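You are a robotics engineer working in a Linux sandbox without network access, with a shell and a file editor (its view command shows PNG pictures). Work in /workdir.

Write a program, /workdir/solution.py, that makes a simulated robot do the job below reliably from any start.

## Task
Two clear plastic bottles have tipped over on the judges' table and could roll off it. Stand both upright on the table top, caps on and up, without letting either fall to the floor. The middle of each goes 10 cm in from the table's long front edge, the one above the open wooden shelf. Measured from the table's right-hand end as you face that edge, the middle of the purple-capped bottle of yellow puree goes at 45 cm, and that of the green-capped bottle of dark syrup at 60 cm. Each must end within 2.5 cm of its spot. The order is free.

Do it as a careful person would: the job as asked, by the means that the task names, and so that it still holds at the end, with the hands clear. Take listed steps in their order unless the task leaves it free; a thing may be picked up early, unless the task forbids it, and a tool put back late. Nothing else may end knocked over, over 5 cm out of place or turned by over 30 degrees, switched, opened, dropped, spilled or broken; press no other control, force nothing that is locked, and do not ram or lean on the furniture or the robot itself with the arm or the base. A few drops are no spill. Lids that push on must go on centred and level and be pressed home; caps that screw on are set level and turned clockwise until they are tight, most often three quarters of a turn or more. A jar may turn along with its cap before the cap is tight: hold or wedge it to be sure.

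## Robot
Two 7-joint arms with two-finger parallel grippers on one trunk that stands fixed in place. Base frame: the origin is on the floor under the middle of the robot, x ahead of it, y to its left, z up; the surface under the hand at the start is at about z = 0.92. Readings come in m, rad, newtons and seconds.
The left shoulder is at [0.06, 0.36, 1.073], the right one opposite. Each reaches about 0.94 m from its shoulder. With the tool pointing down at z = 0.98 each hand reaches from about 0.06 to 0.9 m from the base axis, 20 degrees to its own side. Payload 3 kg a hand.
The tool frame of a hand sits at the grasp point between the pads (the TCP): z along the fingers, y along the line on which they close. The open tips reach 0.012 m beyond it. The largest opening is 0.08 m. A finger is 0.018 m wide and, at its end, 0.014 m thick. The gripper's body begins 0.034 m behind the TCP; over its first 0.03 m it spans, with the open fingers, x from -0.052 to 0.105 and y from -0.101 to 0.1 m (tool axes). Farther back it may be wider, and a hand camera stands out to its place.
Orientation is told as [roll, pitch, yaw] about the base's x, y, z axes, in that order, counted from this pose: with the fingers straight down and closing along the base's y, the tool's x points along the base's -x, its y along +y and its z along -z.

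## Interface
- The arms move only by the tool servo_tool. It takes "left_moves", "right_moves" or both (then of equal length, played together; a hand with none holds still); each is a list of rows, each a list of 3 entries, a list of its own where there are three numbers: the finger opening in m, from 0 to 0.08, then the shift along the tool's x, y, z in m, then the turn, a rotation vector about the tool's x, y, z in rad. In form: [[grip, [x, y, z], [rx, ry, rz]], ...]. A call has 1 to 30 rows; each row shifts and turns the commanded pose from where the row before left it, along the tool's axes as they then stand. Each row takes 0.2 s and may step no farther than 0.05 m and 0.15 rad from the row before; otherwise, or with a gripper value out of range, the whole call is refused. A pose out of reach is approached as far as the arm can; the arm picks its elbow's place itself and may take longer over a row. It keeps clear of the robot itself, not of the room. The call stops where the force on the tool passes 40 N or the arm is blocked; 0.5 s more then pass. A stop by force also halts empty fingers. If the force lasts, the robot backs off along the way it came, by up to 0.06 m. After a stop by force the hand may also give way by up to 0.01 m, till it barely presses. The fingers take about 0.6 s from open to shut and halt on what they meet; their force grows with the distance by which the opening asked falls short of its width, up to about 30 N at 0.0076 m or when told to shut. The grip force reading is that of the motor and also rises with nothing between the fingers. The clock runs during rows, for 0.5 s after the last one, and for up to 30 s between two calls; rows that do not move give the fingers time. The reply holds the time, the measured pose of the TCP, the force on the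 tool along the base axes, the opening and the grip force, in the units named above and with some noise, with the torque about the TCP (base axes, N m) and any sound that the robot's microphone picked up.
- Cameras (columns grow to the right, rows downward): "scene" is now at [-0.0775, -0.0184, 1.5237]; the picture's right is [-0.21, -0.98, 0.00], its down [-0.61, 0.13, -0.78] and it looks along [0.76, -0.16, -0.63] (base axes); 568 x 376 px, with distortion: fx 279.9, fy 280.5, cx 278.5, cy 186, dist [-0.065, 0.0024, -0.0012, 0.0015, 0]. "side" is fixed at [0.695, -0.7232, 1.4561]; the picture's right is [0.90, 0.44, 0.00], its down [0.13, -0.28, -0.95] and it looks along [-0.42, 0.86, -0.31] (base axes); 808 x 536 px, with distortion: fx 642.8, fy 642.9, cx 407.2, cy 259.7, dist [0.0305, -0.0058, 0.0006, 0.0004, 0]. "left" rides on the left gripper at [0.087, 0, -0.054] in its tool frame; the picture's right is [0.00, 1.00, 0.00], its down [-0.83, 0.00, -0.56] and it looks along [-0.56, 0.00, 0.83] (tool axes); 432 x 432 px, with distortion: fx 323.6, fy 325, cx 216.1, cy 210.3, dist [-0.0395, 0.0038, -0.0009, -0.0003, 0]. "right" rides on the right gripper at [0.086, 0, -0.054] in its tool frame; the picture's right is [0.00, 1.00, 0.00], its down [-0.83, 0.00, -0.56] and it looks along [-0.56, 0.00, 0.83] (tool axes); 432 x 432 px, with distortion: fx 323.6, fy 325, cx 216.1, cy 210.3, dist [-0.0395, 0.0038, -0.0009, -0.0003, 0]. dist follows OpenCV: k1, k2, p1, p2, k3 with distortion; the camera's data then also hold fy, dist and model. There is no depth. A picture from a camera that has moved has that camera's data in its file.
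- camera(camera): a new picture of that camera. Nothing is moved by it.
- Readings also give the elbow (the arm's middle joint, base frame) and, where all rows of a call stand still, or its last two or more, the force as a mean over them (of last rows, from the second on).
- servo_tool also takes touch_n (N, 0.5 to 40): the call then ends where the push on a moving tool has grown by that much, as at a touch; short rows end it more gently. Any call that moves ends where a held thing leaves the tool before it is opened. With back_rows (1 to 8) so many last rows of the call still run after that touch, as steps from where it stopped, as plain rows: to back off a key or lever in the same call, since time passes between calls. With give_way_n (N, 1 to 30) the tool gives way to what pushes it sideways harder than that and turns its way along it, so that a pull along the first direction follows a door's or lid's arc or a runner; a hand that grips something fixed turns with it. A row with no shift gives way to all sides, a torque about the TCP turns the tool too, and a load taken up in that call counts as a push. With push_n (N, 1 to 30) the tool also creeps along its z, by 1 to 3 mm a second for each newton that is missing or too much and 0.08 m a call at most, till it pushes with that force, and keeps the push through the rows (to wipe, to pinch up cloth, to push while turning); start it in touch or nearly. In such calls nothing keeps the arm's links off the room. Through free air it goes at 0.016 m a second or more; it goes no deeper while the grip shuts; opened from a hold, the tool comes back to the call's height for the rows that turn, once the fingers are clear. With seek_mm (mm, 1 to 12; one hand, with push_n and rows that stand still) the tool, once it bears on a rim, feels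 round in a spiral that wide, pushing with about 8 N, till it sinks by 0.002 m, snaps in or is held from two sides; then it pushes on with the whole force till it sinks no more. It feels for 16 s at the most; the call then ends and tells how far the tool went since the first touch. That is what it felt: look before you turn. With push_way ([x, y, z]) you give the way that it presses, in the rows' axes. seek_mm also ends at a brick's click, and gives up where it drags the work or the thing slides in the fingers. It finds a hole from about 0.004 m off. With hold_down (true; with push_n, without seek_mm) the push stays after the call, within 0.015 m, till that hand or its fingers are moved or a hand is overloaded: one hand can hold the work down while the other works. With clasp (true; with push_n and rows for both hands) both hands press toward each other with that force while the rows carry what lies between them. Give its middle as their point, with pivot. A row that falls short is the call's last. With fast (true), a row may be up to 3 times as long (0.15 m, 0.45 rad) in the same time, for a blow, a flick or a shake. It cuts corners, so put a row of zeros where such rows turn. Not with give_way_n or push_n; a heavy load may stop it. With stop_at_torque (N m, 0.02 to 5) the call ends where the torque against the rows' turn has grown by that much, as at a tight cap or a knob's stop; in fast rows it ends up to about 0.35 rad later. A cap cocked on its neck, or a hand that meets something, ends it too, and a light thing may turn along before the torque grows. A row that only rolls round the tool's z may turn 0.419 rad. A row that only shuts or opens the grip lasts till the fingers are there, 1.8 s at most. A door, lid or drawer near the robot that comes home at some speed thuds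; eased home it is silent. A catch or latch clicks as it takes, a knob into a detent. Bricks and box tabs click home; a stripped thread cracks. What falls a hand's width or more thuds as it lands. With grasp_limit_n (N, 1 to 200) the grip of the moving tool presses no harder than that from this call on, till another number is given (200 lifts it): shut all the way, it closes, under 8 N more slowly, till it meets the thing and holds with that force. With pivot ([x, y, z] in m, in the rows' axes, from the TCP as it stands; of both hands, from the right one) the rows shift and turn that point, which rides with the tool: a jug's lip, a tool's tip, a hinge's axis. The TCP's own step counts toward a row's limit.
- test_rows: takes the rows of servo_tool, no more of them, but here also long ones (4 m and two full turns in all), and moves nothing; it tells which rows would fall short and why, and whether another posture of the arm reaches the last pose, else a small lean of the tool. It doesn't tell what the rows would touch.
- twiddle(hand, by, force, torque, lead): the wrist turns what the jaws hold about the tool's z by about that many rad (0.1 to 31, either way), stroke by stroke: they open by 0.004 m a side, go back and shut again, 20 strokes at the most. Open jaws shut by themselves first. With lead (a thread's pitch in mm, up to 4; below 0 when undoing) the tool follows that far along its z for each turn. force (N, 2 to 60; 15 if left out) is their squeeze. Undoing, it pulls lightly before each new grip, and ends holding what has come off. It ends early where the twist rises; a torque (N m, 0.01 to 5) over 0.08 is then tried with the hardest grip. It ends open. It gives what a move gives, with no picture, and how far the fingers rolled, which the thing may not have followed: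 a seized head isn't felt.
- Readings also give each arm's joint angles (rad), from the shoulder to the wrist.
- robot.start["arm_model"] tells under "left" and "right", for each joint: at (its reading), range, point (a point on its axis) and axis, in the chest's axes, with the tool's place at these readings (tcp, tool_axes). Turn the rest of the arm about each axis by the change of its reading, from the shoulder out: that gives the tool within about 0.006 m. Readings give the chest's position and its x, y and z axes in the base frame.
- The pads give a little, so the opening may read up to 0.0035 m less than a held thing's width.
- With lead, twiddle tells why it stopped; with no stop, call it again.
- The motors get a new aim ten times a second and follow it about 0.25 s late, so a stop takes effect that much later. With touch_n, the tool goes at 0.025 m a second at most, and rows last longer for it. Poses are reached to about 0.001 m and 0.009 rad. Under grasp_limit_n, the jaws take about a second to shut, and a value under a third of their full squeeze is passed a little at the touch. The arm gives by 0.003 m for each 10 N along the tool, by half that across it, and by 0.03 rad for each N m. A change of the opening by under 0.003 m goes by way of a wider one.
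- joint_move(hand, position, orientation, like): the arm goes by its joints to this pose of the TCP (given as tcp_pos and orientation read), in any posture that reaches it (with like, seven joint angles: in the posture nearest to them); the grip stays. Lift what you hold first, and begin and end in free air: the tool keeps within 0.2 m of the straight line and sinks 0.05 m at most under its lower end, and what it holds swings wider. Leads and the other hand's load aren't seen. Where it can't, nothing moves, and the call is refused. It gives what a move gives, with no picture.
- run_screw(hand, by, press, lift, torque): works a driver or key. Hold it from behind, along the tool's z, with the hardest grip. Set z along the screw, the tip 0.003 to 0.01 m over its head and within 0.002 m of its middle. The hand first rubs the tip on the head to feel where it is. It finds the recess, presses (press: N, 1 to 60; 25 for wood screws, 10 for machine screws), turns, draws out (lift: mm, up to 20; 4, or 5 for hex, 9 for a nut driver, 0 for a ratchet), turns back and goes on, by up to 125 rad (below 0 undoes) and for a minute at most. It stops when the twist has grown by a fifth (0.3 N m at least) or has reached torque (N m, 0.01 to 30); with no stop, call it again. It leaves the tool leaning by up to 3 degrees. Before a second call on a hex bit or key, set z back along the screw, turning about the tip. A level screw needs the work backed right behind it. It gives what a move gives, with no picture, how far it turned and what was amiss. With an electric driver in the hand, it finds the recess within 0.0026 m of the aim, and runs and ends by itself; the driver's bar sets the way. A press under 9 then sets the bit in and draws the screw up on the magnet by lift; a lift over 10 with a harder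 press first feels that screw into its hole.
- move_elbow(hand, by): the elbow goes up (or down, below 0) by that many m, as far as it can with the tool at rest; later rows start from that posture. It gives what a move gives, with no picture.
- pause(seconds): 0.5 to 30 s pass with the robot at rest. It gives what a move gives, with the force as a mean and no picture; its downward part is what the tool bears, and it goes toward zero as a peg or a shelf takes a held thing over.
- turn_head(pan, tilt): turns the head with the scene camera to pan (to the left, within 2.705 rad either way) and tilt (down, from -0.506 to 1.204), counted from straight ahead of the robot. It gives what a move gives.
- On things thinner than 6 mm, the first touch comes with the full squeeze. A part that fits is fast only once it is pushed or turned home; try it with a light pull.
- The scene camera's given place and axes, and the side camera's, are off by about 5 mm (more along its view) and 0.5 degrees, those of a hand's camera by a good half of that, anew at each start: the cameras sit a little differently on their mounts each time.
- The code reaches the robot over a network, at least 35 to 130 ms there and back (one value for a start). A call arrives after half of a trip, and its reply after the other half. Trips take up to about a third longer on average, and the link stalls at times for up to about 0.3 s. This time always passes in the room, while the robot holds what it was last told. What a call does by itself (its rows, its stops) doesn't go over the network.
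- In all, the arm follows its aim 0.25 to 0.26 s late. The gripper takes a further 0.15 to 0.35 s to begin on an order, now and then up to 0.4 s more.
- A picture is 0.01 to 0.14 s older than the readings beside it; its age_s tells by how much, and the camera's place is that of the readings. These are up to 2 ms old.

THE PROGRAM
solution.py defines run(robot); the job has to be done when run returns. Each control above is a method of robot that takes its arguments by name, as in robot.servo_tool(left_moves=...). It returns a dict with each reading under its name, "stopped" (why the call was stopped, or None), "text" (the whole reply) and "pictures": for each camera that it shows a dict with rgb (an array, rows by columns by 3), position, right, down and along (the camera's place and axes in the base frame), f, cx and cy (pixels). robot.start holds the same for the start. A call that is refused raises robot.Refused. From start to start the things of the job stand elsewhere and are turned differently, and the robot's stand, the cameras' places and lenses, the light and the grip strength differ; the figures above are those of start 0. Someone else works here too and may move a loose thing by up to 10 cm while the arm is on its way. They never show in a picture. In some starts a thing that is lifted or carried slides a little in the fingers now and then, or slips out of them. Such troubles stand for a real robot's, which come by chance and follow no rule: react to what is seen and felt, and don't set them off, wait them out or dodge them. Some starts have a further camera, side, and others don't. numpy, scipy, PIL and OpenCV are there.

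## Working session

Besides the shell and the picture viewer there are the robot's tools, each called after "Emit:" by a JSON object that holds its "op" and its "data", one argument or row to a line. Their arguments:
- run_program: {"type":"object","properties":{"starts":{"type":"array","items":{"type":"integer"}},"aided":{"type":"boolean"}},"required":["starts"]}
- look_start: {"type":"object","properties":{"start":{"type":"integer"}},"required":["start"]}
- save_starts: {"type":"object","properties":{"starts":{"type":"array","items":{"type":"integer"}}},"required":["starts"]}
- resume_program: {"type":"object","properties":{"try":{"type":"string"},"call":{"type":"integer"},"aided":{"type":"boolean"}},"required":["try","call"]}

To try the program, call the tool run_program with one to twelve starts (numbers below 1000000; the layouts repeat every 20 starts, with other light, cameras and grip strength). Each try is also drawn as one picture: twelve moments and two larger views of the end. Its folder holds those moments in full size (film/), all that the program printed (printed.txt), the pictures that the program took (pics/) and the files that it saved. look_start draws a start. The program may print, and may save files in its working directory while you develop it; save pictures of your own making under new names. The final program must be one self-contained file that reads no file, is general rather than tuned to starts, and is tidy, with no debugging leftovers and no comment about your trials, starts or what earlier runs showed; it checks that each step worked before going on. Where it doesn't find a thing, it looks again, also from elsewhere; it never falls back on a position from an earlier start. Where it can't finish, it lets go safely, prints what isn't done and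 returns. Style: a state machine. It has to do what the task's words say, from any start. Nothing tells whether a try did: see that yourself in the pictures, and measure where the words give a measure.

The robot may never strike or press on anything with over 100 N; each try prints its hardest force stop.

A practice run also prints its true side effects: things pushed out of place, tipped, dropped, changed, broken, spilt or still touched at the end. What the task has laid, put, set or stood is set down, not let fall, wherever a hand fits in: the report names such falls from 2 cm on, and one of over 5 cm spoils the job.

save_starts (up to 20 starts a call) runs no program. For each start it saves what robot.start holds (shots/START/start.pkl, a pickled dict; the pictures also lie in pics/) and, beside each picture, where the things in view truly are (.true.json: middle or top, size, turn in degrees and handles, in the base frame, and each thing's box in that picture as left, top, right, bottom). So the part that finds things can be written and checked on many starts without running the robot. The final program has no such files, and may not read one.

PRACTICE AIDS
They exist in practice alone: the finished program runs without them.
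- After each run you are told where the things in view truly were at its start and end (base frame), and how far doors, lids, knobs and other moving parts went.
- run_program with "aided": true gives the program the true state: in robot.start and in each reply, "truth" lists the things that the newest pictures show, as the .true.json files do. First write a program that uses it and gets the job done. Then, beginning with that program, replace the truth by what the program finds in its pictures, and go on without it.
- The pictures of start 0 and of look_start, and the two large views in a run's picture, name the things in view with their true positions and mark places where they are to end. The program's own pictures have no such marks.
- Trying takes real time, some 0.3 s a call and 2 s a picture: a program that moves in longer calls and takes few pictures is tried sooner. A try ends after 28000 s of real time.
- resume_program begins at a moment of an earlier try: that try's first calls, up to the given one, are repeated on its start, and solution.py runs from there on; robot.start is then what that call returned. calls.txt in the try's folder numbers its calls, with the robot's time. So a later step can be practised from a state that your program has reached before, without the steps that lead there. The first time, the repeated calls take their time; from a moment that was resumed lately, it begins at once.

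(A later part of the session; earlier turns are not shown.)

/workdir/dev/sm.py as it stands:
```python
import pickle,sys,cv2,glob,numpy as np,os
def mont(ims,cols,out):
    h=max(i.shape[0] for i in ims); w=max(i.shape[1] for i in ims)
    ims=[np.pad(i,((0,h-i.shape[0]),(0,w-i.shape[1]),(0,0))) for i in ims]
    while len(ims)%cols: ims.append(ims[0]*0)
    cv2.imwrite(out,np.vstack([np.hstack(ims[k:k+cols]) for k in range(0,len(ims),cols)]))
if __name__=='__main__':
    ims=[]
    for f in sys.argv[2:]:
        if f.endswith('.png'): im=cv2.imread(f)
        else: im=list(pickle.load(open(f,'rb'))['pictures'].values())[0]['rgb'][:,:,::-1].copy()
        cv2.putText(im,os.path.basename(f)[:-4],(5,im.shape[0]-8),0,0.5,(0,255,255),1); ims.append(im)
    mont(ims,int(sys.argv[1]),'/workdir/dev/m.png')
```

Emit:
{"op": "run_program", "data": {
  "starts": [500000,612341,733382,845123,901764,977705,251006,388847,420968,156789,98710,34571]
}}

```text
start 500000: the program ran to its end; ended at 186 s after 109 calls; force stops 0; side effects: none; picture: runs/020_start500000/film.png
truly, at the start (base frame, m): puree bottle middle [0.467, 0.004, 0.949], turned -90.0 degrees; table front edge top [0.435, 0.33, 0.92], turned -90.0 degrees; syrup bottle middle [0.491, 0.146, 0.949], turned -85.0 degrees; round-knob glass cloche middle [0.718, -0.246, 1.05], turned -90.0 degrees
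truly, at the end (base frame, m): puree bottle middle [0.405, -0.201, 1.004], turned -91.0 degrees; table front edge top [0.435, 0.33, 0.92], turned -90.0 degrees; syrup bottle middle [0.406, -0.052, 1.004], turned -31.0 degrees; lid middle [0.406, -0.052, 1.083], turned -31.0 degrees; lid middle [0.405, -0.201, 1.083], turned -91.0 degrees
truly, parts that move: second mist switch turns from 0 (shut) to 50 (open) degrees: 50 at the start, 50 to 50 on the way, 50 at the end; first mist switch turns from 0 (shut) to 50 (open) degrees: 50 at the start, 50 to 50 on the way, 50 at the end
Done: the puree bottle stands 3 mm from its spot.
Done: the syrup bottle stands 4 mm from its spot.

start 612341: the program ran to its end; ended at 183 s after 108 calls; force stops 0; side effects: none; picture: runs/020_start612341/film.png
truly, at the start (base frame, m): puree bottle middle [0.367, -0.046, 0.949], turned -90.0 degrees; table front edge top [0.335, 0.28, 0.92], turned -90.0 degrees; syrup bottle middle [0.391, 0.096, 0.949], turned -85.0 degrees; wide-knob glass cloche middle [0.591, 0.234, 1.126], turned -90.0 degrees; diffuser cover middle [0.565, 0.039, 1.055], turned -90.0 degrees; diffuser cover middle [0.567, 0.209, 1.055], turned -90.0 degrees; round-knob glass cloche middle [0.618, -0.296, 1.05], turned -90.0 degrees; mist diffuser middle [0.565, 0.039, 1.034], turned -90.0 degrees; mist diffuser middle [0.567, 0.209, 1.034], turned -90.0 degrees; aroma glass middle [0.649, 0.21, 1.044], turned -90.0 degrees; second mist switch middle [0.487, 0.03, 0.97], turned to 50.0 degrees (shut 0.0, open 50.0); aroma glass middle [0.564, 0.291, 1.044], turned -90.0 degrees; aroma glass middle [0.648, 0.259, 1.044], turned -90.0 degrees; aroma glass middle [0.613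, 0.293, 1.044], turned -90.0 degrees; first mist switch middle [0.487, 0.23, 0.97], turned to 50.0 degrees (shut 0.0, open 50.0); black vapour stand middle [0.596, 0.13, 0.963], turned -90.0 degrees
truly, at the end (base frame, m): puree bottle middle [0.303, -0.249, 1.004], turned -91.0 degrees; table front edge top [0.335, 0.28, 0.92], turned -90.0 degrees; syrup bottle middle [0.304, -0.099, 1.004], turned -30.0 degrees; lid middle [0.304, -0.099, 1.083], turned -30.0 degrees; lid middle [0.303, -0.249, 1.083], turned -91.0 degrees
truly, parts that move: second mist switch turns from 0 (shut) to 50 (open) degrees: 50 at the start, 50 to 50 on the way, 50 at the end; first mist switch turns from 0 (shut) to 50 (open) degrees: 50 at the start, 50 to 50 on the way, 50 at the end
Done: the puree bottle stands 3 mm from its spot.
Done: the syrup bottle stands 1 mm from its spot.

start 733382: the program ran to its end; ended at 184 s after 110 calls; force stops 0; side effects: none; picture: runs/020_start733382/film.png
truly, at the start (base frame, m): puree bottle middle [0.417, -0.046, 0.949], turned -90.0 degrees; table front edge top [0.385, 0.28, 0.92], turned -90.0 degrees; syrup bottle middle [0.441, 0.096, 0.949], turned -85.0 degrees; wide-knob glass cloche middle [0.641, 0.234, 1.126], turned -90.0 degrees; diffuser cover middle [0.615, 0.039, 1.055], turned -90.0 degrees; diffuser cover middle [0.617, 0.209, 1.055], turned -90.0 degrees; mist diffuser middle [0.615, 0.039, 1.034], turned -90.0 degrees; mist diffuser middle [0.617, 0.209, 1.034], turned -90.0 degrees; aroma glass middle [0.614, 0.291, 1.044], turned -90.0 degrees; second mist switch middle [0.537, 0.03, 0.97], turned to 50.0 degrees (shut 0.0, open 50.0); aroma glass middle [0.699, 0.21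, 1.044], turned -90.0 degrees; first mist switch middle [0.537, 0.23, 0.97], turned to 50.0 degrees (shut 0.0, open 50.0); aroma glass middle [0.663, 0.293, 1.044], turned -90.0 degrees; aroma glass middle [0.698, 0.259, 1.044], turned -90.0 degrees; lid middle [0.362, 0.09, 0.949], turned -85.0 degrees; black vapour stand middle [0.646, 0.13, 0.963], turned -90.0 degrees
truly, at the end (base frame, m): puree bottle middle [0.357, -0.254, 1.004], turned -91.0 degrees; table front edge top [0.385, 0.28, 0.92], turned -90.0 degrees; syrup bottle middle [0.356, -0.107, 1.004], turned -31.0 degrees; lid middle [0.356, -0.107, 1.083], turned -31.0 degrees; lid middle [0.357, -0.254, 1.083], turned -91.0 degrees
truly, parts that move: second mist switch turns from 0 (shut) to 50 (open) degrees: 50 at the start, 50 to 50 on the way, 50 at the end; first mist switch turns from 0 (shut) to 50 (open) degrees: 50 at the start, 50 to 50 on the way, 50 at the end
Done: the puree bottle stands 6 mm from its spot.
Done: the syrup bottle stands 4 mm from its spot.

start 845123: the program ran to its end; ended at 183 s after 108 calls; force stops 0; side effects: none; picture: runs/020_start845123/film.png
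truly, at the start (base frame, m): puree bottle middle [0.467, 0.003, 0.949], turned -90.0 degrees; table front edge top [0.435, 0.33, 0.92], turned -90.0 degrees; syrup bottle middle [0.491, 0.147, 0.949], turned -85.0 degrees; round-knob glass cloche middle [0.718, -0.246, 1.05], turned -90.0 degrees; wide-knob glass cloche middle [0.691, 0.284, 1.126], turned -90.0 degrees; diffuser cover middle [0.667, 0.259, 1.055], turned -90.0 degrees; diffuser cover middle [0.665, 0.089, 1.055], turned -90.0 degrees; aroma glass middle [0.664, 0.341, 1.044], turned -90.0 degrees; mist diffuser middle [0.667, 0.259, 1.034], turned -90.0 degrees; lid middle [0.412, 0.14, 0.949], turned -85.0 degrees; first mist switch middle [0.587, 0.28, 0.97], turned to 50.0 degrees (shut 0.0, open 50.0); mist diffuser middle [0.665, 0.089, 1.034], turned -90.0 degrees
truly, at the end (base frame, m): puree bottle middle [0.407, -0.202, 1.004], turned -90.0 degrees; table front edge top [0.435, 0.33, 0.92], turned -90.0 degrees; syrup bottle middle [0.403, -0.057, 1.004], turned -31.0 degrees; lid middle [0.403, -0.057, 1.083], turned -31.0 degrees; lid middle [0.407, -0.202, 1.083], turned -90.0 degrees
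truly, parts that move: first mist switch turns from 0 (shut) to 50 (open) degrees: 50 at the start, 50 to 50 on the way, 50 at the end; second mist switch turns from 0 (shut) to 50 (open) degrees: 50 at the start, 50 to 50 on the way, 50 at the end
Done: the puree bottle stands 3 mm from its spot.
Done: the syrup bottle stands 3 mm from its spot.

start 901764: the program ran to its end; ended at 184 s after 108 calls; force stops 0; side effects: none; picture: runs/020_start901764/film.png
truly, at the start (base frame, m): puree bottle middle [0.417, 0.004, 0.949], turned -90.0 degrees; table front edge top [0.385, 0.33, 0.92], turned -90.0 degrees; syrup bottle middle [0.441, 0.146, 0.949], turned -85.0 degrees; round-knob glass cloche middle [0.668, -0.246, 1.05], turned -90.0 degrees; diffuser cover middle [0.615, 0.089, 1.055], turned -90.0 degrees; wide-knob glass cloche middle [0.641, 0.284, 1.126], turned -90.0 degrees; diffuser cover middle [0.617, 0.259, 1.055], turned -90.0 degrees; mist diffuser middle [0.615, 0.089, 1.034], turned -90.0 degrees
truly, at the end (base frame, m): puree bottle middle [0.358, -0.198, 1.004], turned -88.0 degrees; table front edge top [0.385, 0.33, 0.92], turned -90.0 degrees; syrup bottle middle [0.358, -0.05, 1.004], turned -31.0 degrees; lid middle [0.358, -0.05, 1.083], turned -31.0 degrees; lid middle [0.358, -0.198, 1.083], turned -88.0 degrees
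truly, parts that move: second mist switch turns from 0 (shut) to 50 (open) degrees: 50 at the start, 50 to 50 on the way, 50 at the end; first mist switch turns from 0 (shut) to 50 (open) degrees: 50 at the start, 50 to 50 on the way, 50 at the end
Done: the puree bottle stands 2 mm from its spot.
Done: the syrup bottle stands 3 mm from its spot.

start 977705: the program ran to its end; ended at 181 s after 108 calls; force stops 0; side effects: none; picture: runs/020_start977705/film.png
truly, at the start (base frame, m): puree bottle middle [0.417, 0.054, 0.949], turned -90.0 degrees; table front edge top [0.385, 0.38, 0.92], turned -90.0 degrees; syrup bottle middle [0.441, 0.196, 0.949], turned -85.0 degrees; wide-knob glass cloche middle [0.641, 0.334, 1.126], turned -90.0 degrees; diffuser cover middle [0.617, 0.309, 1.055], turned -90.0 degrees; diffuser cover middle [0.615, 0.139, 1.055], turned -90.0 degrees; mist diffuser middle [0.617, 0.309, 1.034], turned -90.0 degrees; aroma glass middle [0.614, 0.391, 1.044], turned -90.0 degrees; aroma glass middle [0.699, 0.31, 1.044], turned -90.0 degrees; mist diffuser middle [0.615, 0.139, 1.034], turned -90.0 degrees; aroma glass middle [0.663, 0.393, 1.044], turned -90.0 degrees; aroma glass middle [0.699, 0.359, 1.044], turned -90.0 degrees; round-knob glass cloche middle [0.668, -0.196, 1.05], turned -90.0 degrees; first mist switch middle [0.537, 0.33, 0.97], turned to 50.0 degrees (shut 0.0, open 50.0); second mist switch middle [0.537, 0.13, 0.97], turned to 50.0 degrees (shut 0.0, open 50.0); black vapour stand middle [0.646, 0.23, 0.963], turned -90.0 degrees
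truly, at the end (base frame, m): puree bottle middle [0.356, -0.149, 1.004], turned -91.0 degrees; table front edge top [0.385, 0.38, 0.92], turned -90.0 degrees; syrup bottle middle [0.357, 0.001, 1.004], turned -31.0 degrees; lid middle [0.357, 0.001, 1.083], turned -31.0 degrees; lid middle [0.356, -0.149, 1.083], turned -91.0 degrees; black photo camera middle [0.517, -0.468, 0.976], turned -165.0 degrees
truly, parts that move: first mist switch turns from 0 (shut) to 50 (open) degrees: 50 at the start, 50 to 50 on the way, 50 at the end; second mist switch turns from 0 (shut) to 50 (open) degrees: 50 at the start, 50 to 50 on the way, 50 at the end
Done: the puree bottle stands 4 mm from its spot.
Done: the syrup bottle stands 3 mm from its spot.

start 251006: the program ran to its end; ended at 183 s after 110 calls; force stops 0; side effects: none; picture: runs/020_start251006/film.png
truly, at the start (base frame, m): puree bottle middle [0.467, 0.004, 0.949], turned -90.0 degrees; table front edge top [0.435, 0.33, 0.92], turned -90.0 degrees; syrup bottle middle [0.491, 0.146, 0.949], turned -85.0 degrees; diffuser cover middle [0.665, 0.089, 1.055], turned -90.0 degrees; wide-knob glass cloche middle [0.691, 0.284, 1.126], turned -90.0 degrees; diffuser cover middle [0.667, 0.259, 1.055], turned -90.0 degrees; round-knob glass cloche middle [0.718, -0.246, 1.05], turned -90.0 degrees; mist diffuser middle [0.665, 0.089, 1.034], turned -90.0 degrees; second mist switch middle [0.587, 0.08, 0.97], turned to 50.0 degrees (shut 0.0, open 50.0); lid middle [0.412, 0.14, 0.949], turned -85.0 degrees; mist diffuser middle [0.667, 0.259, 1.034], turned -90.0 degrees; first mist switch middle [0.587, 0.28, 0.97], turned to 50.0 degrees (shut 0.0, open 50.0);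 aroma glass middle [0.664, 0.341, 1.044], turned -90.0 degrees; lid middle [0.388, 0.003, 0.949], turned -90.0 degrees; aroma glass middle [0.749, 0.26, 1.044], turned -90.0 degrees
truly, at the end (base frame, m): puree bottle middle [0.408, -0.203, 1.004], turned -91.0 degrees; table front edge top [0.435, 0.33, 0.92], turned -90.0 degrees; syrup bottle middle [0.407, -0.055, 1.004], turned -29.0 degrees; lid middle [0.407, -0.055, 1.083], turned -29.0 degrees; lid middle [0.408, -0.203, 1.083], turned -91.0 degrees
truly, parts that move: second mist switch turns from 0 (shut) to 50 (open) degrees: 50 at the start, 50 to 50 on the way, 50 at the end; first mist switch turns from 0 (shut) to 50 (open) degrees: 50 at the start, 50 to 50 on the way, 50 at the end
Done: the puree bottle stands 1 mm from its spot.
Done: the syrup bottle stands 4 mm from its spot.

start 388847: the program ran to its end; ended at 184 s after 108 calls; force stops 0; side effects: none; picture: runs/020_start388847/film.png
truly, at the start (base frame, m): puree bottle middle [0.367, 0.004, 0.949], turned -90.0 degrees; table front edge top [0.335, 0.33, 0.92], turned -90.0 degrees; syrup bottle middle [0.391, 0.146, 0.949], turned -85.0 degrees; wide-knob glass cloche middle [0.591, 0.284, 1.126], turned -90.0 degrees; diffuser cover middle [0.565, 0.089, 1.055], turned -90.0 degrees; diffuser cover middle [0.567, 0.259, 1.055], turned -90.0 degrees
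truly, at the end (base frame, m): puree bottle middle [0.305, -0.198, 1.004], turned -88.0 degrees; table front edge top [0.335, 0.33, 0.92], turned -90.0 degrees; syrup bottle middle [0.305, -0.047, 1.004], turned -31.0 degrees; lid middle [0.305, -0.047, 1.083], turned -31.0 degrees; lid middle [0.305, -0.198, 1.083], turned -88.0 degrees; black photo camera middle [0.386, -0.518, 0.976], turned -165.0 degrees
truly, parts that move: second mist switch turns from 0 (shut) to 50 (open) degrees: 50 at the start, 50 to 50 on the way, 50 at the end; first mist switch turns from 0 (shut) to 50 (open) degrees: 50 at the start, 50 to 50 on the way, 50 at the end
Done: the puree bottle stands 2 mm from its spot.
Done: the syrup bottle stands 1 mm from its spot.

start 420968: the program ran to its end; ended at 184 s after 110 calls; force stops 0; side effects: none; picture: runs/020_start420968/film.png
truly, at the start (base frame, m): puree bottle middle [0.467, 0.004, 0.949], turned -90.0 degrees; table front edge top [0.435, 0.33, 0.92], turned -90.0 degrees; syrup bottle middle [0.491, 0.146, 0.949], turned -85.0 degrees; round-knob glass cloche middle [0.718, -0.246, 1.05], turned -90.0 degrees
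truly, at the end (base frame, m): puree bottle middle [0.402, -0.198, 1.004], turned -89.0 degrees; table front edge top [0.435, 0.33, 0.92], turned -90.0 degrees; syrup bottle middle [0.402, -0.048, 1.004], turned -31.0 degrees; lid middle [0.402, -0.048, 1.083], turned -31.0 degrees; lid middle [0.402, -0.198, 1.083], turned -89.0 degrees
truly, parts that move: second mist switch turns from 0 (shut) to 50 (open) degrees: 50 at the start, 50 to 50 on the way, 50 at the end; first mist switch turns from 0 (shut) to 50 (open) degrees: 50 at the start, 50 to 50 on the way, 50 at the end
Done: the puree bottle stands 4 mm from its spot.
Done: the syrup bottle stands 3 mm from its spot.

start 156789: the program ran to its end; ended at 188 s after 110 calls; force stops 0; side effects: none; picture: runs/020_start156789/film.png
truly, at the start (base frame, m): puree bottle middle [0.417, 0.003, 0.949], turned -90.0 degrees; table front edge top [0.385, 0.33, 0.92], turned -90.0 degrees; syrup bottle middle [0.441, 0.147, 0.949], turned -85.0 degrees; round-knob glass cloche middle [0.668, -0.246, 1.05], turned -90.0 degrees; wide-knob glass cloche middle [0.641, 0.284, 1.126], turned -90.0 degrees; diffuser cover middle [0.615, 0.089, 1.055], turned -90.0 degrees; diffuser cover middle [0.617, 0.259, 1.055], turned -90.0 degrees
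truly, at the end (base frame, m): puree bottle middle [0.357, -0.201, 1.004], turned -89.0 degrees; table front edge top [0.385, 0.33, 0.92], turned -90.0 degrees; syrup bottle middle [0.357, -0.052, 1.004], turned -31.0 degrees; lid middle [0.357, -0.052, 1.083], turned -31.0 degrees; lid middle [0.357, -0.201, 1.083], turned -89.0 degrees
truly, parts that move: second mist switch turns from 0 (shut) to 50 (open) degrees: 50 at the start, 50 to 50 on the way, 50 at the end; first mist switch turns from 0 (shut) to 50 (open) degrees: 50 at the start, 50 to 50 on the way, 50 at the end
Done: the puree bottle stands 2 mm from its spot.
Done: the syrup bottle stands 3 mm from its spot.

start 98710: the program ran to its end; ended at 187 s after 110 calls; force stops 0; side effects: none; picture: runs/020_start98710/film.png
truly, at the start (base frame, m): puree bottle middle [0.467, 0.004, 0.949], turned -90.0 degrees; table front edge top [0.435, 0.33, 0.92], turned -90.0 degrees; syrup bottle middle [0.491, 0.146, 0.949], turned -85.0 degrees
truly, at the end (base frame, m): puree bottle middle [0.409, -0.198, 1.004], turned -91.0 degrees; table front edge top [0.435, 0.33, 0.92], turned -90.0 degrees; syrup bottle middle [0.41, -0.05, 1.004], turned -31.0 degrees; lid middle [0.41, -0.05, 1.083], turned -31.0 degrees; lid middle [0.409, -0.198, 1.083], turned -91.0 degrees; black photo camera middle [0.547, -0.518, 0.976], turned -165.0 degrees
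truly, parts that move: second mist switch turns from 0 (shut) to 50 (open) degrees: 50 at the start, 50 to 50 on the way, 50 at the end; first mist switch turns from 0 (shut) to 50 (open) degrees: 50 at the start, 50 to 50 on the way, 50 at the end
Done: the puree bottle stands 4 mm from its spot.
Done: the syrup bottle stands 6 mm from its spot.

start 34571: the program ran to its end; ended at 185 s after 108 calls; force stops 0; side effects: none; picture: runs/020_start34571/film.png
truly, at the start (base frame, m): puree bottle middle [0.467, 0.053, 0.949], turned -90.0 degrees; table front edge top [0.435, 0.38, 0.92], turned -90.0 degrees; syrup bottle middle [0.491, 0.197, 0.949], turned -85.0 degrees; wide-knob glass cloche middle [0.691, 0.334, 1.126], turned -90.0 degrees; round-knob glass cloche middle [0.718, -0.196, 1.05], turned -90.0 degrees; diffuser cover middle [0.667, 0.309, 1.055], turned -90.0 degrees; diffuser cover middle [0.665, 0.139, 1.055], turned -90.0 degrees; aroma glass middle [0.664, 0.391, 1.044], turned -90.0 degrees; mist diffuser middle [0.667, 0.309, 1.034], turned -90.0 degrees; mist diffuser middle [0.665, 0.139, 1.034], turned -90.0 degrees; first mist switch middle [0.587, 0.33, 0.97], turned to 50.0 degrees (shut 0.0, open 50.0); aroma glass middle [0.713, 0.393, 1.044], turned -90.0 degrees; aroma glass middle [0.749, 0.31, 1.044], turned -90.0 degrees; aroma glass middle [0.748, 0.359, 1.044], turned -90.0 degrees; second mist switch middle [0.587, 0.13, 0.97], turned to 50.0 degrees (shut 0.0, open 50.0); lid middle [0.412, 0.19, 0.949], turned -85.0 degrees
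truly, at the end (base frame, m): puree bottle middle [0.4, -0.153, 1.004], turned -88.0 degrees; table front edge top [0.435, 0.38, 0.92], turned -90.0 degrees; syrup bottle middle [0.399, -0.003, 1.004], turned -31.0 degrees; lid middle [0.399, -0.003, 1.083], turned -31.0 degrees; lid middle [0.4, -0.153, 1.083], turned -88.0 degrees
truly, parts that move: first mist switch turns from 0 (shut) to 50 (open) degrees: 50 at the start, 50 to 50 on the way, 50 at the end; second mist switch turns from 0 (shut) to 50 (open) degrees: 50 at the start, 50 to 50 on the way, 50 at the end
Done: the puree bottle stands 3 mm from its spot.
Done: the syrup bottle stands 3 mm from its spot.
```

View /workdir/runs/020_start34571/film.png

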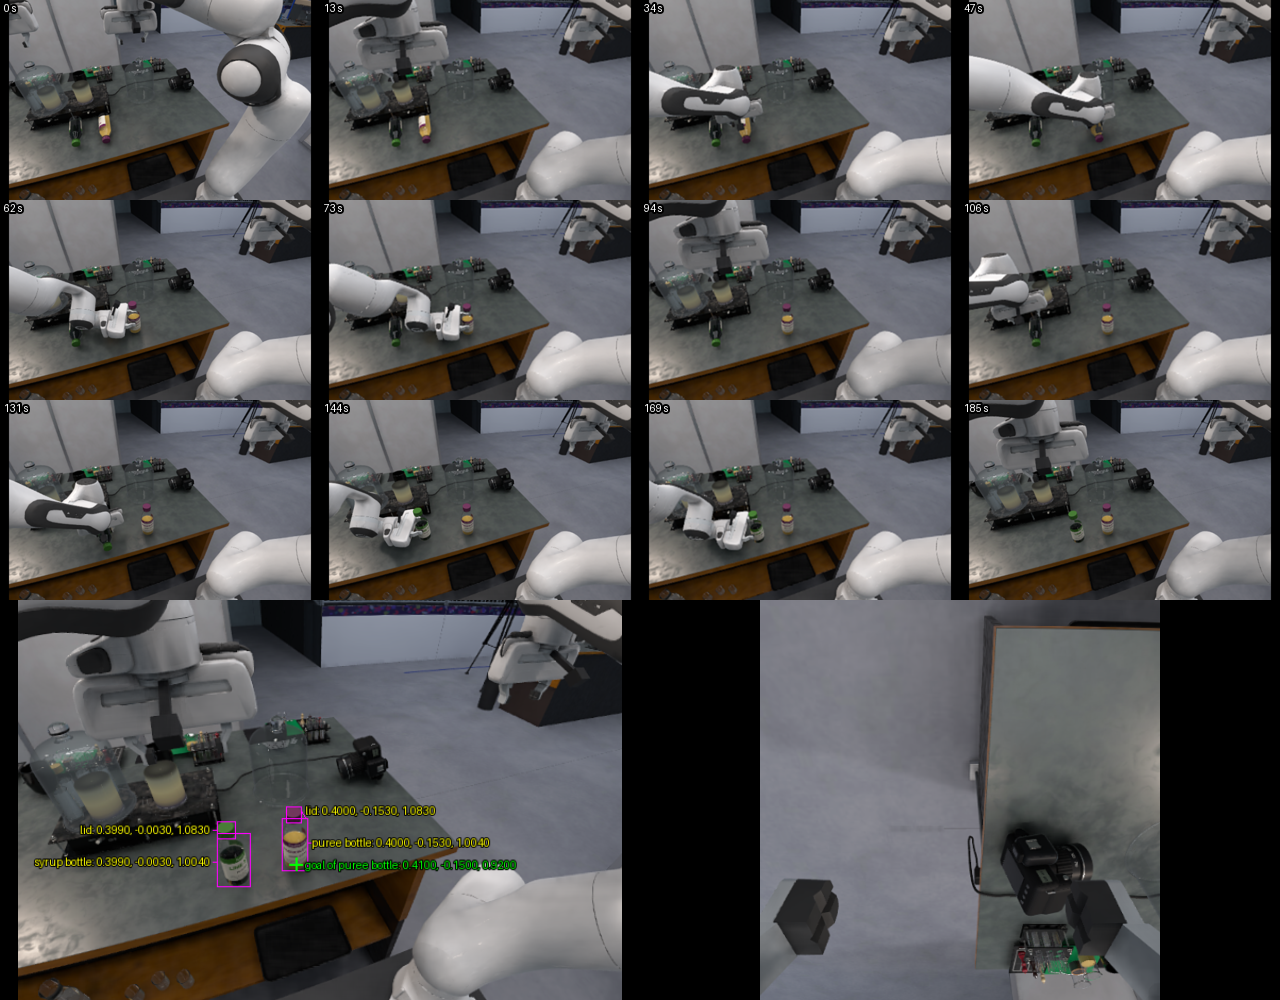

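```bash
cd /workdir; cmp dev/main.py solution.py && echo "plain build"; cat runs/020_*/printed.txt | grep -v "^Done" | wc -l; ls runs/020_start34571 runs/020_start34571/film; cat > dev/ends.py <<'E'
import glob,sys,numpy as np
from PIL import Image,ImageDraw
fs=sorted(glob.glob(f'/workdir/runs/{sys.argv[1]}_*/film.png'))
W,H=400,266
m=Image.new('RGB',(W*4,H*((len(fs)+3)//4)))
for k,f in enumerate(fs):
    im=Image.open(f).crop((18,600,622,1000)).resize((W,H),Image.LANCZOS)
    ImageDraw.Draw(im).text((4,H-12),f.split('/')[-2],fill='yellow')
    m.paste(im,(W*(k%4),H*(k//4)))
m.save('/workdir/dev/ends.png')
E
python3 dev/ends.py 020
```

```text
plain build
0
runs/020_start34571:
calls.txt
film
film.png
pics
printed.txt
solution.py

runs/020_start34571/film:
00_0s.png
01_13s.png
02_34s.png
03_47s.png
04_62s.png
05_73s.png
06_94s.png
07_106s.png
08_131s.png
09_144s.png
10_169s.png
11_185s.png
```

View /workdir/dev/ends.png

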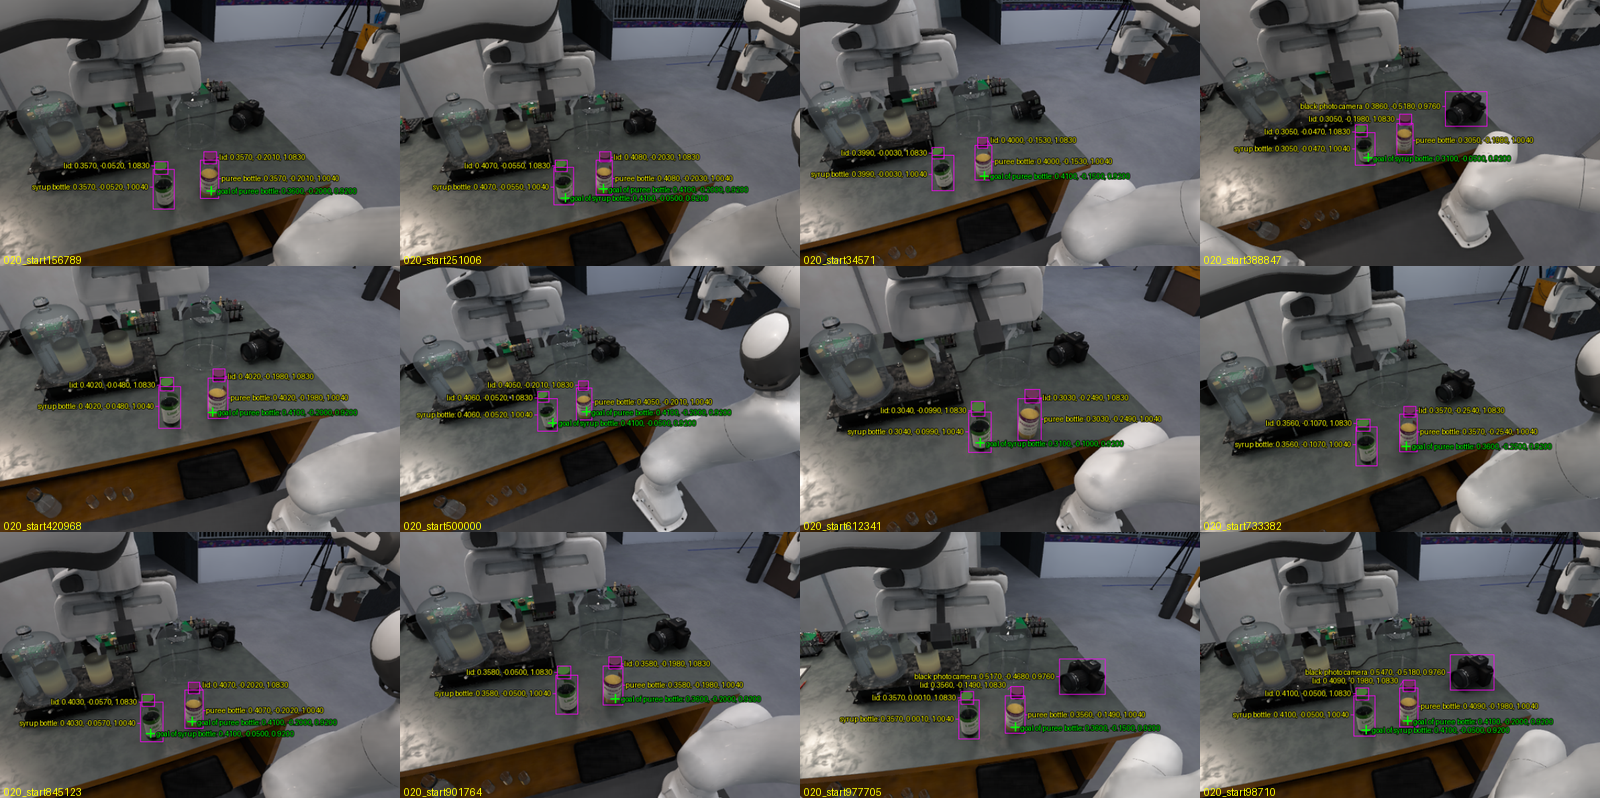

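```bash
cd /workdir; fs=""; for s in 388847 977705 98710; do fs="$fs $(ls runs/020_start$s/film/00_*) $(ls runs/020_start$s/film/01_*) $(ls runs/020_start$s/film/11_*)"; done; python3 dev/sm.py 3 $fs; python3 -c "
from PIL import Image
im=Image.open('dev/m.png'); print(im.size); im.thumbnail((1500,1100)); im.save('dev/m.png')"
```

```text
(1920, 1200)
```

View /workdir/dev/m.png

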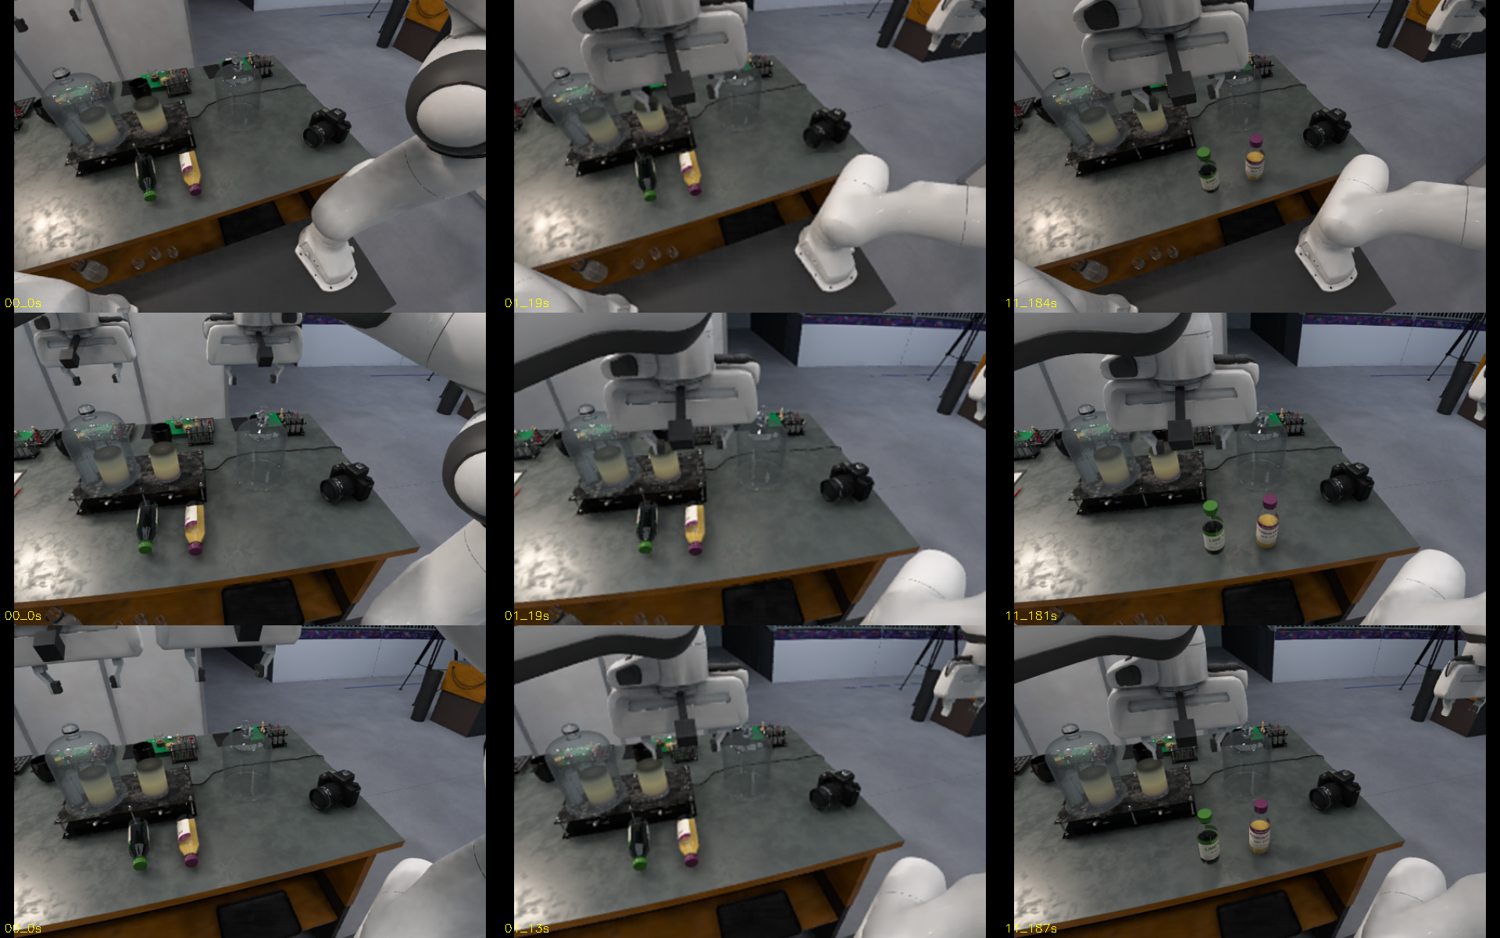

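Emit:
{"op": "run_program", "data": {
  "starts": [70012,643213,208894,555555,819336,364277,990018,127439]
}}

```text
start 70012: the program ran to its end; ended at 170 s after 108 calls; force stops 0; side effects: none; picture: runs/021_start70012/film.png
truly, at the start (base frame, m): puree bottle middle [0.367, 0.053, 0.949], turned -90.0 degrees; table front edge top [0.335, 0.38, 0.92], turned -90.0 degrees; syrup bottle middle [0.391, 0.197, 0.949], turned -85.0 degrees; wide-knob glass cloche middle [0.591, 0.334, 1.126], turned -90.0 degrees; diffuser cover middle [0.567, 0.309, 1.055], turned -90.0 degrees; diffuser cover middle [0.565, 0.139, 1.055], turned -90.0 degrees; aroma glass middle [0.564, 0.391, 1.044], turned -90.0 degrees; mist diffuser middle [0.567, 0.309, 1.034], turned -90.0 degrees; aroma glass middle [0.613, 0.393, 1.044], turned -90.0 degrees; aroma glass middle [0.649, 0.31, 1.044], turned -90.0 degrees; aroma glass middle [0.649, 0.359, 1.044], turned -90.0 degrees; mist diffuser middle [0.565, 0.139, 1.034], turned -90.0 degrees; first mist switch middle [0.487, 0.33, 0.97], turned to 50.0 degrees (shut 0.0, open 50.0); black vapour stand middle [0.596, 0.23, 0.963], turned -90.0 degrees; second mist switch middle [0.487, 0.13, 0.97], turned to 50.0 degrees (shut 0.0, open 50.0); lid middle [0.312, 0.19, 0.949], turned -85.0 degrees
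truly, at the end (base frame, m): puree bottle middle [0.305, -0.143, 1.004], turned -91.0 degrees; table front edge top [0.335, 0.38, 0.92], turned -90.0 degrees; syrup bottle middle [0.305, 0.005, 1.004], turned -31.0 degrees; lid middle [0.305, 0.005, 1.083], turned -31.0 degrees; lid middle [0.305, -0.143, 1.083], turned -91.0 degrees
truly, parts that move: first mist switch turns from 0 (shut) to 50 (open) degrees: 50 at the start, 50 to 50 on the way, 50 at the end; second mist switch turns from 0 (shut) to 50 (open) degrees: 50 at the start, 50 to 50 on the way, 50 at the end
Done: the puree bottle stands 5 mm from its spot.
Done: the syrup bottle stands 1 mm from its spot.

start 643213: the program ran to its end; ended at 182 s after 110 calls; force stops 0; side effects: none; picture: runs/021_start643213/film.png
truly, at the start (base frame, m): puree bottle middle [0.367, 0.054, 0.949], turned -90.0 degrees; table front edge top [0.335, 0.38, 0.92], turned -90.0 degrees; syrup bottle middle [0.391, 0.196, 0.949], turned -85.0 degrees; wide-knob glass cloche middle [0.591, 0.334, 1.126], turned -90.0 degrees; diffuser cover middle [0.567, 0.309, 1.055], turned -90.0 degrees; diffuser cover middle [0.565, 0.139, 1.055], turned -90.0 degrees; aroma glass middle [0.564, 0.391, 1.044], turned -90.0 degrees; mist diffuser middle [0.567, 0.309, 1.034], turned -90.0 degrees; aroma glass middle [0.649, 0.31, 1.044], turned -90.0 degrees; aroma glass middle [0.613, 0.393, 1.044], turned -90.0 degrees; mist diffuser middle [0.565, 0.139, 1.034], turned -90.0 degrees; aroma glass middle [0.649, 0.359, 1.044], turned -90.0 degrees; first mist switch middle [0.487, 0.33, 0.97], turned to 50.0 degrees (shut 0.0, open 50.0); second mist switch middle [0.487, 0.13, 0.97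], turned to 50.0 degrees (shut 0.0, open 50.0); black vapour stand middle [0.596, 0.23, 0.963], turned -90.0 degrees; round-knob glass cloche middle [0.618, -0.196, 1.05], turned -90.0 degrees
truly, at the end (base frame, m): puree bottle middle [0.304, -0.148, 1.004], turned -91.0 degrees; table front edge top [0.335, 0.38, 0.92], turned -90.0 degrees; syrup bottle middle [0.304, 0.002, 1.004], turned -31.0 degrees; lid middle [0.304, 0.002, 1.083], turned -31.0 degrees; lid middle [0.304, -0.148, 1.083], turned -91.0 degrees
truly, parts that move: first mist switch turns from 0 (shut) to 50 (open) degrees: 50 at the start, 50 to 50 on the way, 50 at the end; second mist switch turns from 0 (shut) to 50 (open) degrees: 50 at the start, 50 to 50 on the way, 50 at the end
Done: the puree bottle stands 2 mm from its spot.
Done: the syrup bottle stands 1 mm from its spot.

start 208894: the program ran to its end; ended at 169 s after 110 calls; force stops 0; side effects: none; picture: runs/021_start208894/film.png
truly, at the start (base frame, m): puree bottle middle [0.467, 0.054, 0.949], turned -90.0 degrees; table front edge top [0.435, 0.38, 0.92], turned -90.0 degrees; syrup bottle middle [0.491, 0.196, 0.949], turned -85.0 degrees; round-knob glass cloche middle [0.718, -0.196, 1.05], turned -90.0 degrees
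truly, at the end (base frame, m): puree bottle middle [0.404, -0.155, 1.004], turned -91.0 degrees; table front edge top [0.435, 0.38, 0.92], turned -90.0 degrees; syrup bottle middle [0.406, -0.006, 1.004], turned -31.0 degrees; lid middle [0.406, -0.006, 1.083], turned -31.0 degrees; lid middle [0.404, -0.155, 1.083], turned -91.0 degrees
truly, parts that move: second mist switch turns from 0 (shut) to 50 (open) degrees: 50 at the start, 50 to 50 on the way, 50 at the end; first mist switch turns from 0 (shut) to 50 (open) degrees: 50 at the start, 50 to 50 on the way, 50 at the end
Done: the puree bottle stands 10 mm from its spot.
Done: the syrup bottle stands 7 mm from its spot.

start 555555: the program ran to its end; ended at 175 s after 110 calls; force stops 0; side effects: none; picture: runs/021_start555555/film.png
truly, at the start (base frame, m): puree bottle middle [0.417, 0.054, 0.949], turned -90.0 degrees; table front edge top [0.385, 0.38, 0.92], turned -90.0 degrees; syrup bottle middle [0.441, 0.196, 0.949], turned -85.0 degrees; round-knob glass cloche middle [0.668, -0.196, 1.05], turned -90.0 degrees; wide-knob glass cloche middle [0.641, 0.334, 1.126], turned -90.0 degrees; diffuser cover middle [0.617, 0.309, 1.055], turned -90.0 degrees; diffuser cover middle [0.615, 0.139, 1.055], turned -90.0 degrees
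truly, at the end (base frame, m): puree bottle middle [0.354, -0.152, 1.004], turned -91.0 degrees; table front edge top [0.385, 0.38, 0.92], turned -90.0 degrees; syrup bottle middle [0.353, -0.003, 1.004], turned -31.0 degrees; lid middle [0.353, -0.003, 1.083], turned -31.0 degrees; lid middle [0.354, -0.152, 1.083], turned -91.0 degrees
truly, parts that move: second mist switch turns from 0 (shut) to 50 (open) degrees: 50 at the start, 50 to 50 on the way, 50 at the end; first mist switch turns from 0 (shut) to 50 (open) degrees: 50 at the start, 50 to 50 on the way, 50 at the end
Done: the puree bottle stands 1 mm from its spot.
Done: the syrup bottle stands 2 mm from its spot.

start 819336: the program ran to its end; ended at 177 s after 110 calls; force stops 0; side effects: none; picture: runs/021_start819336/film.png
truly, at the start (base frame, m): puree bottle middle [0.417, -0.047, 0.949], turned -90.0 degrees; table front edge top [0.385, 0.28, 0.92], turned -90.0 degrees; syrup bottle middle [0.441, 0.1, 0.949], turned -85.0 degrees; round-knob glass cloche middle [0.668, -0.296, 1.05], turned -90.0 degrees; diffuser cover middle [0.615, 0.039, 1.055], turned -90.0 degrees
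truly, at the end (base frame, m): puree bottle middle [0.361, -0.251, 1.004], turned -91.0 degrees; table front edge top [0.385, 0.28, 0.92], turned -90.0 degrees; syrup bottle middle [0.36, -0.101, 1.004], turned -25.0 degrees; lid middle [0.36, -0.101, 1.083], turned -25.0 degrees; lid middle [0.361, -0.251, 1.083], turned -91.0 degrees
truly, parts that move: second mist switch turns from 0 (shut) to 50 (open) degrees: 50 at the start, 50 to 50 on the way, 50 at the end; first mist switch turns from 0 (shut) to 50 (open) degrees: 50 at the start, 50 to 50 on the way, 50 at the end
Done: the puree bottle stands 3 mm from its spot.
Done: the syrup bottle stands 1 mm from its spot.

start 364277: the program ran to its end; ended at 171 s after 108 calls; force stops 0; side effects: none; picture: runs/021_start364277/film.png
truly, at the start (base frame, m): puree bottle middle [0.417, 0.003, 0.949], turned -90.0 degrees; table front edge top [0.385, 0.33, 0.92], turned -90.0 degrees; syrup bottle middle [0.441, 0.146, 0.949], turned -85.0 degrees; wide-knob glass cloche middle [0.641, 0.284, 1.126], turned -90.0 degrees; diffuser cover middle [0.615, 0.089, 1.055], turned -90.0 degrees; diffuser cover middle [0.617, 0.259, 1.055], turned -90.0 degrees; mist diffuser middle [0.615, 0.089, 1.034], turned -90.0 degrees; round-knob glass cloche middle [0.668, -0.246, 1.05], turned -90.0 degrees; mist diffuser middle [0.617, 0.259, 1.034], turned -90.0 degrees; second mist switch middle [0.537, 0.08, 0.97], turned to 50.0 degrees (shut 0.0, open 50.0); aroma glass middle [0.614, 0.341, 1.044], turned -90.0 degrees; aroma glass middle [0.699, 0.26, 1.044], turned -90.0 degrees; first mist switch middle [0.537, 0.28, 0.97], turned to 50.0 degrees (shut 0.0, open 50.0);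 lid middle [0.362, 0.139, 0.949], turned -85.0 degrees; aroma glass middle [0.663, 0.343, 1.044], turned -90.0 degrees
truly, at the end (base frame, m): puree bottle middle [0.349, -0.202, 1.004], turned -89.0 degrees; table front edge top [0.385, 0.33, 0.92], turned -90.0 degrees; syrup bottle middle [0.35, -0.053, 1.004], turned -31.0 degrees; lid middle [0.35, -0.053, 1.083], turned -31.0 degrees; lid middle [0.349, -0.202, 1.083], turned -89.0 degrees
truly, parts that move: second mist switch turns from 0 (shut) to 50 (open) degrees: 50 at the start, 50 to 50 on the way, 50 at the end; first mist switch turns from 0 (shut) to 50 (open) degrees: 50 at the start, 50 to 50 on the way, 50 at the end
Done: the puree bottle stands 1 mm from its spot.
Done: the syrup bottle stands 2 mm from its spot.

start 990018: the program ran to its end; ended at 180 s after 110 calls; force stops 0; side effects: none; picture: runs/021_start990018/film.png
truly, at the start (base frame, m): puree bottle middle [0.467, 0.004, 0.949], turned -90.0 degrees; table front edge top [0.435, 0.33, 0.92], turned -90.0 degrees; syrup bottle middle [0.491, 0.146, 0.949], turned -85.0 degrees; wide-knob glass cloche middle [0.691, 0.284, 1.126], turned -90.0 degrees; diffuser cover middle [0.667, 0.259, 1.055], turned -90.0 degrees; diffuser cover middle [0.665, 0.089, 1.055], turned -90.0 degrees; lid middle [0.412, 0.14, 0.949], turned -85.0 degrees; mist diffuser middle [0.667, 0.259, 1.034], turned -90.0 degrees; aroma glass middle [0.664, 0.341, 1.044], turned -90.0 degrees; first mist switch middle [0.587, 0.28, 0.97], turned to 50.0 degrees (shut 0.0, open 50.0); mist diffuser middle [0.665, 0.089, 1.034], turned -90.0 degrees; second mist switch middle [0.587, 0.08, 0.97], turned to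 50.0 degrees (shut 0.0, open 50.0); round-knob glass cloche middle [0.718, -0.246, 1.05], turned -90.0 degrees; aroma glass middle [0.713, 0.343, 1.044], turned -90.0 degrees; aroma glass middle [0.749, 0.26, 1.044], turned -90.0 degrees; lid middle [0.388, 0.003, 0.949], turned -90.0 degrees
truly, at the end (base frame, m): puree bottle middle [0.405, -0.199, 1.004], turned -88.0 degrees; table front edge top [0.435, 0.33, 0.92], turned -90.0 degrees; syrup bottle middle [0.405, -0.048, 1.004], turned -31.0 degrees; lid middle [0.405, -0.048, 1.083], turned -31.0 degrees; lid middle [0.405, -0.199, 1.083], turned -88.0 degrees; black photo camera middle [0.534, -0.518, 0.976], turned -165.0 degrees
truly, parts that move: first mist switch turns from 0 (shut) to 50 (open) degrees: 50 at the start, 50 to 50 on the way, 50 at the end; second mist switch turns from 0 (shut) to 50 (open) degrees: 50 at the start, 50 to 50 on the way, 50 at the end
Done: the puree bottle stands 2 mm from its spot.
Done: the syrup bottle stands 3 mm from its spot.

start 127439: the program ran to its end; ended at 177 s after 108 calls; force stops 0; side effects: none; picture: runs/021_start127439/film.png
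truly, at the start (base frame, m): puree bottle middle [0.467, 0.004, 0.949], turned -90.0 degrees; table front edge top [0.435, 0.33, 0.92], turned -90.0 degrees; syrup bottle middle [0.491, 0.146, 0.949], turned -85.0 degrees
truly, at the end (base frame, m): puree bottle middle [0.402, -0.198, 1.004], turned -87.0 degrees; table front edge top [0.435, 0.33, 0.92], turned -90.0 degrees; syrup bottle middle [0.402, -0.05, 1.004], turned -31.0 degrees; lid middle [0.402, -0.05, 1.083], turned -31.0 degrees; lid middle [0.402, -0.198, 1.083], turned -87.0 degrees; black photo camera middle [0.549, -0.518, 0.976], turned -165.0 degrees
truly, parts that move: second mist switch turns from 0 (shut) to 50 (open) degrees: 50 at the start, 50 to 50 on the way, 50 at the end; first mist switch turns from 0 (shut) to 50 (open) degrees: 50 at the start, 50 to 50 on the way, 50 at the end
Done: the puree bottle stands 2 mm from its spot.
Done: the syrup bottle stands 4 mm from its spot.
```

```bash
cd /workdir; python3 dev/ends.py 021; python3 - <<'E'
import numpy as np
R={70012:((.335,.38),(.305,-.143),(.305,.005)),643213:((.335,.38),(.304,-.148),(.304,.002)),208894:((.435,.38),(.404,-.155),(.406,-.006)),555555:((.385,.38),(.354,-.152),(.353,-.003)),819336:((.385,.28),(.361,-.251),(.36,-.101)),364277:((.385,.33),(.349,-.202),(.35,-.053)),990018:((.435,.33),(.405,-.199),(.405,-.048)),127439:((.435,.33),(.402,-.198),(.402,-.05)),
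500000:((.435,.33),(.405,-.201),(.406,-.052)),612341:((.335,.28),(.303,-.249),(.304,-.099)),733382:((.385,.28),(.357,-.254),(.356,-.107)),845123:((.435,.33),(.407,-.202),(.403,-.057)),901764:((.385,.33),(.358,-.198),(.358,-.05)),977705:((.385,.38),(.356,-.149),(.357,.001)),251006:((.435,.33),(.408,-.203),(.407,-.055)),388847:((.335,.33),(.305,-.198),(.305,-.047)),420968:((.435,.33),(.402,-.198),(.402,-.048)),156789:((.385,.33),(.357,-.201),(.357,-.052)),98710:((.435,.33),(.409,-.198),(.41,-.05)),34571:((.435,.38),(.4,-.153),(.399,-.003))}
m=[[1000*np.linalg.norm(np.array(p)-np.array(e)+[.025,d]) for p,d in((a,.53),(b,.38))] for e,a,b in R.values()]
print(len(m),'max miss mm',np.max(m).round(1),'mean',np.mean(m).round(1))
E
for d in runs/02[01]_*; do cmp -s $d/solution.py solution.py || echo differs $d; done; cat runs/02[01]_*/printed.txt | grep -vc "^Done"
```

```text
20 max miss mm 11.4 mean 5.9
0
```

View /workdir/dev/ends.png

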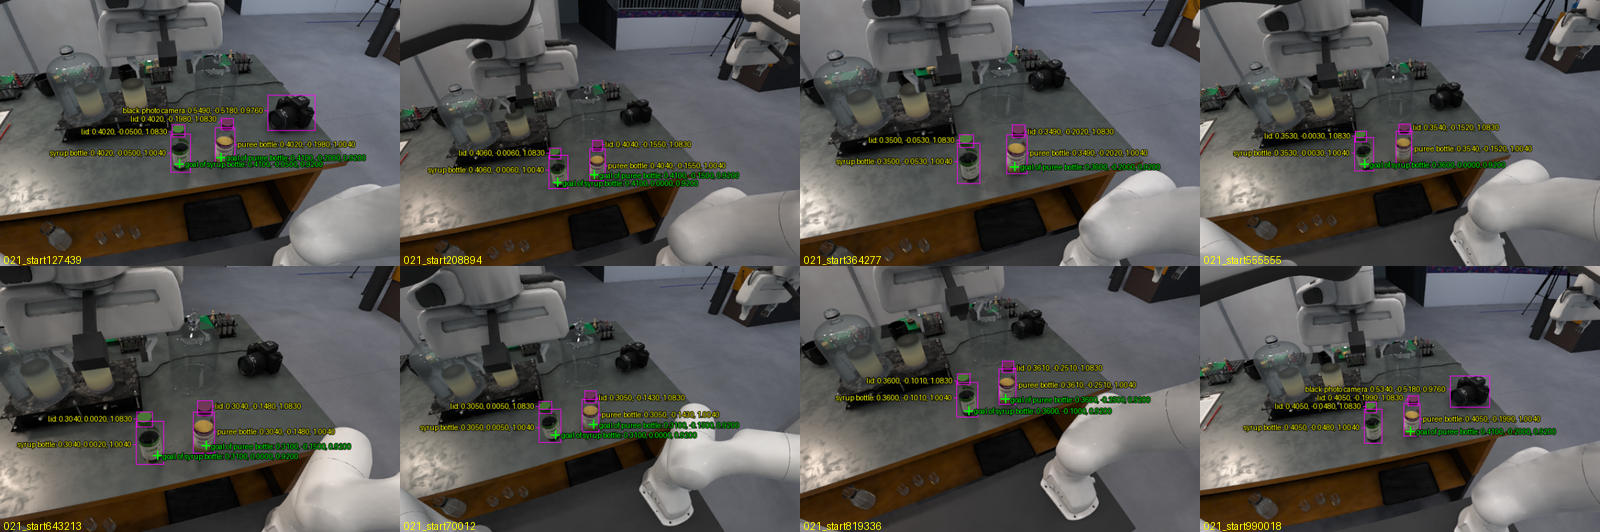

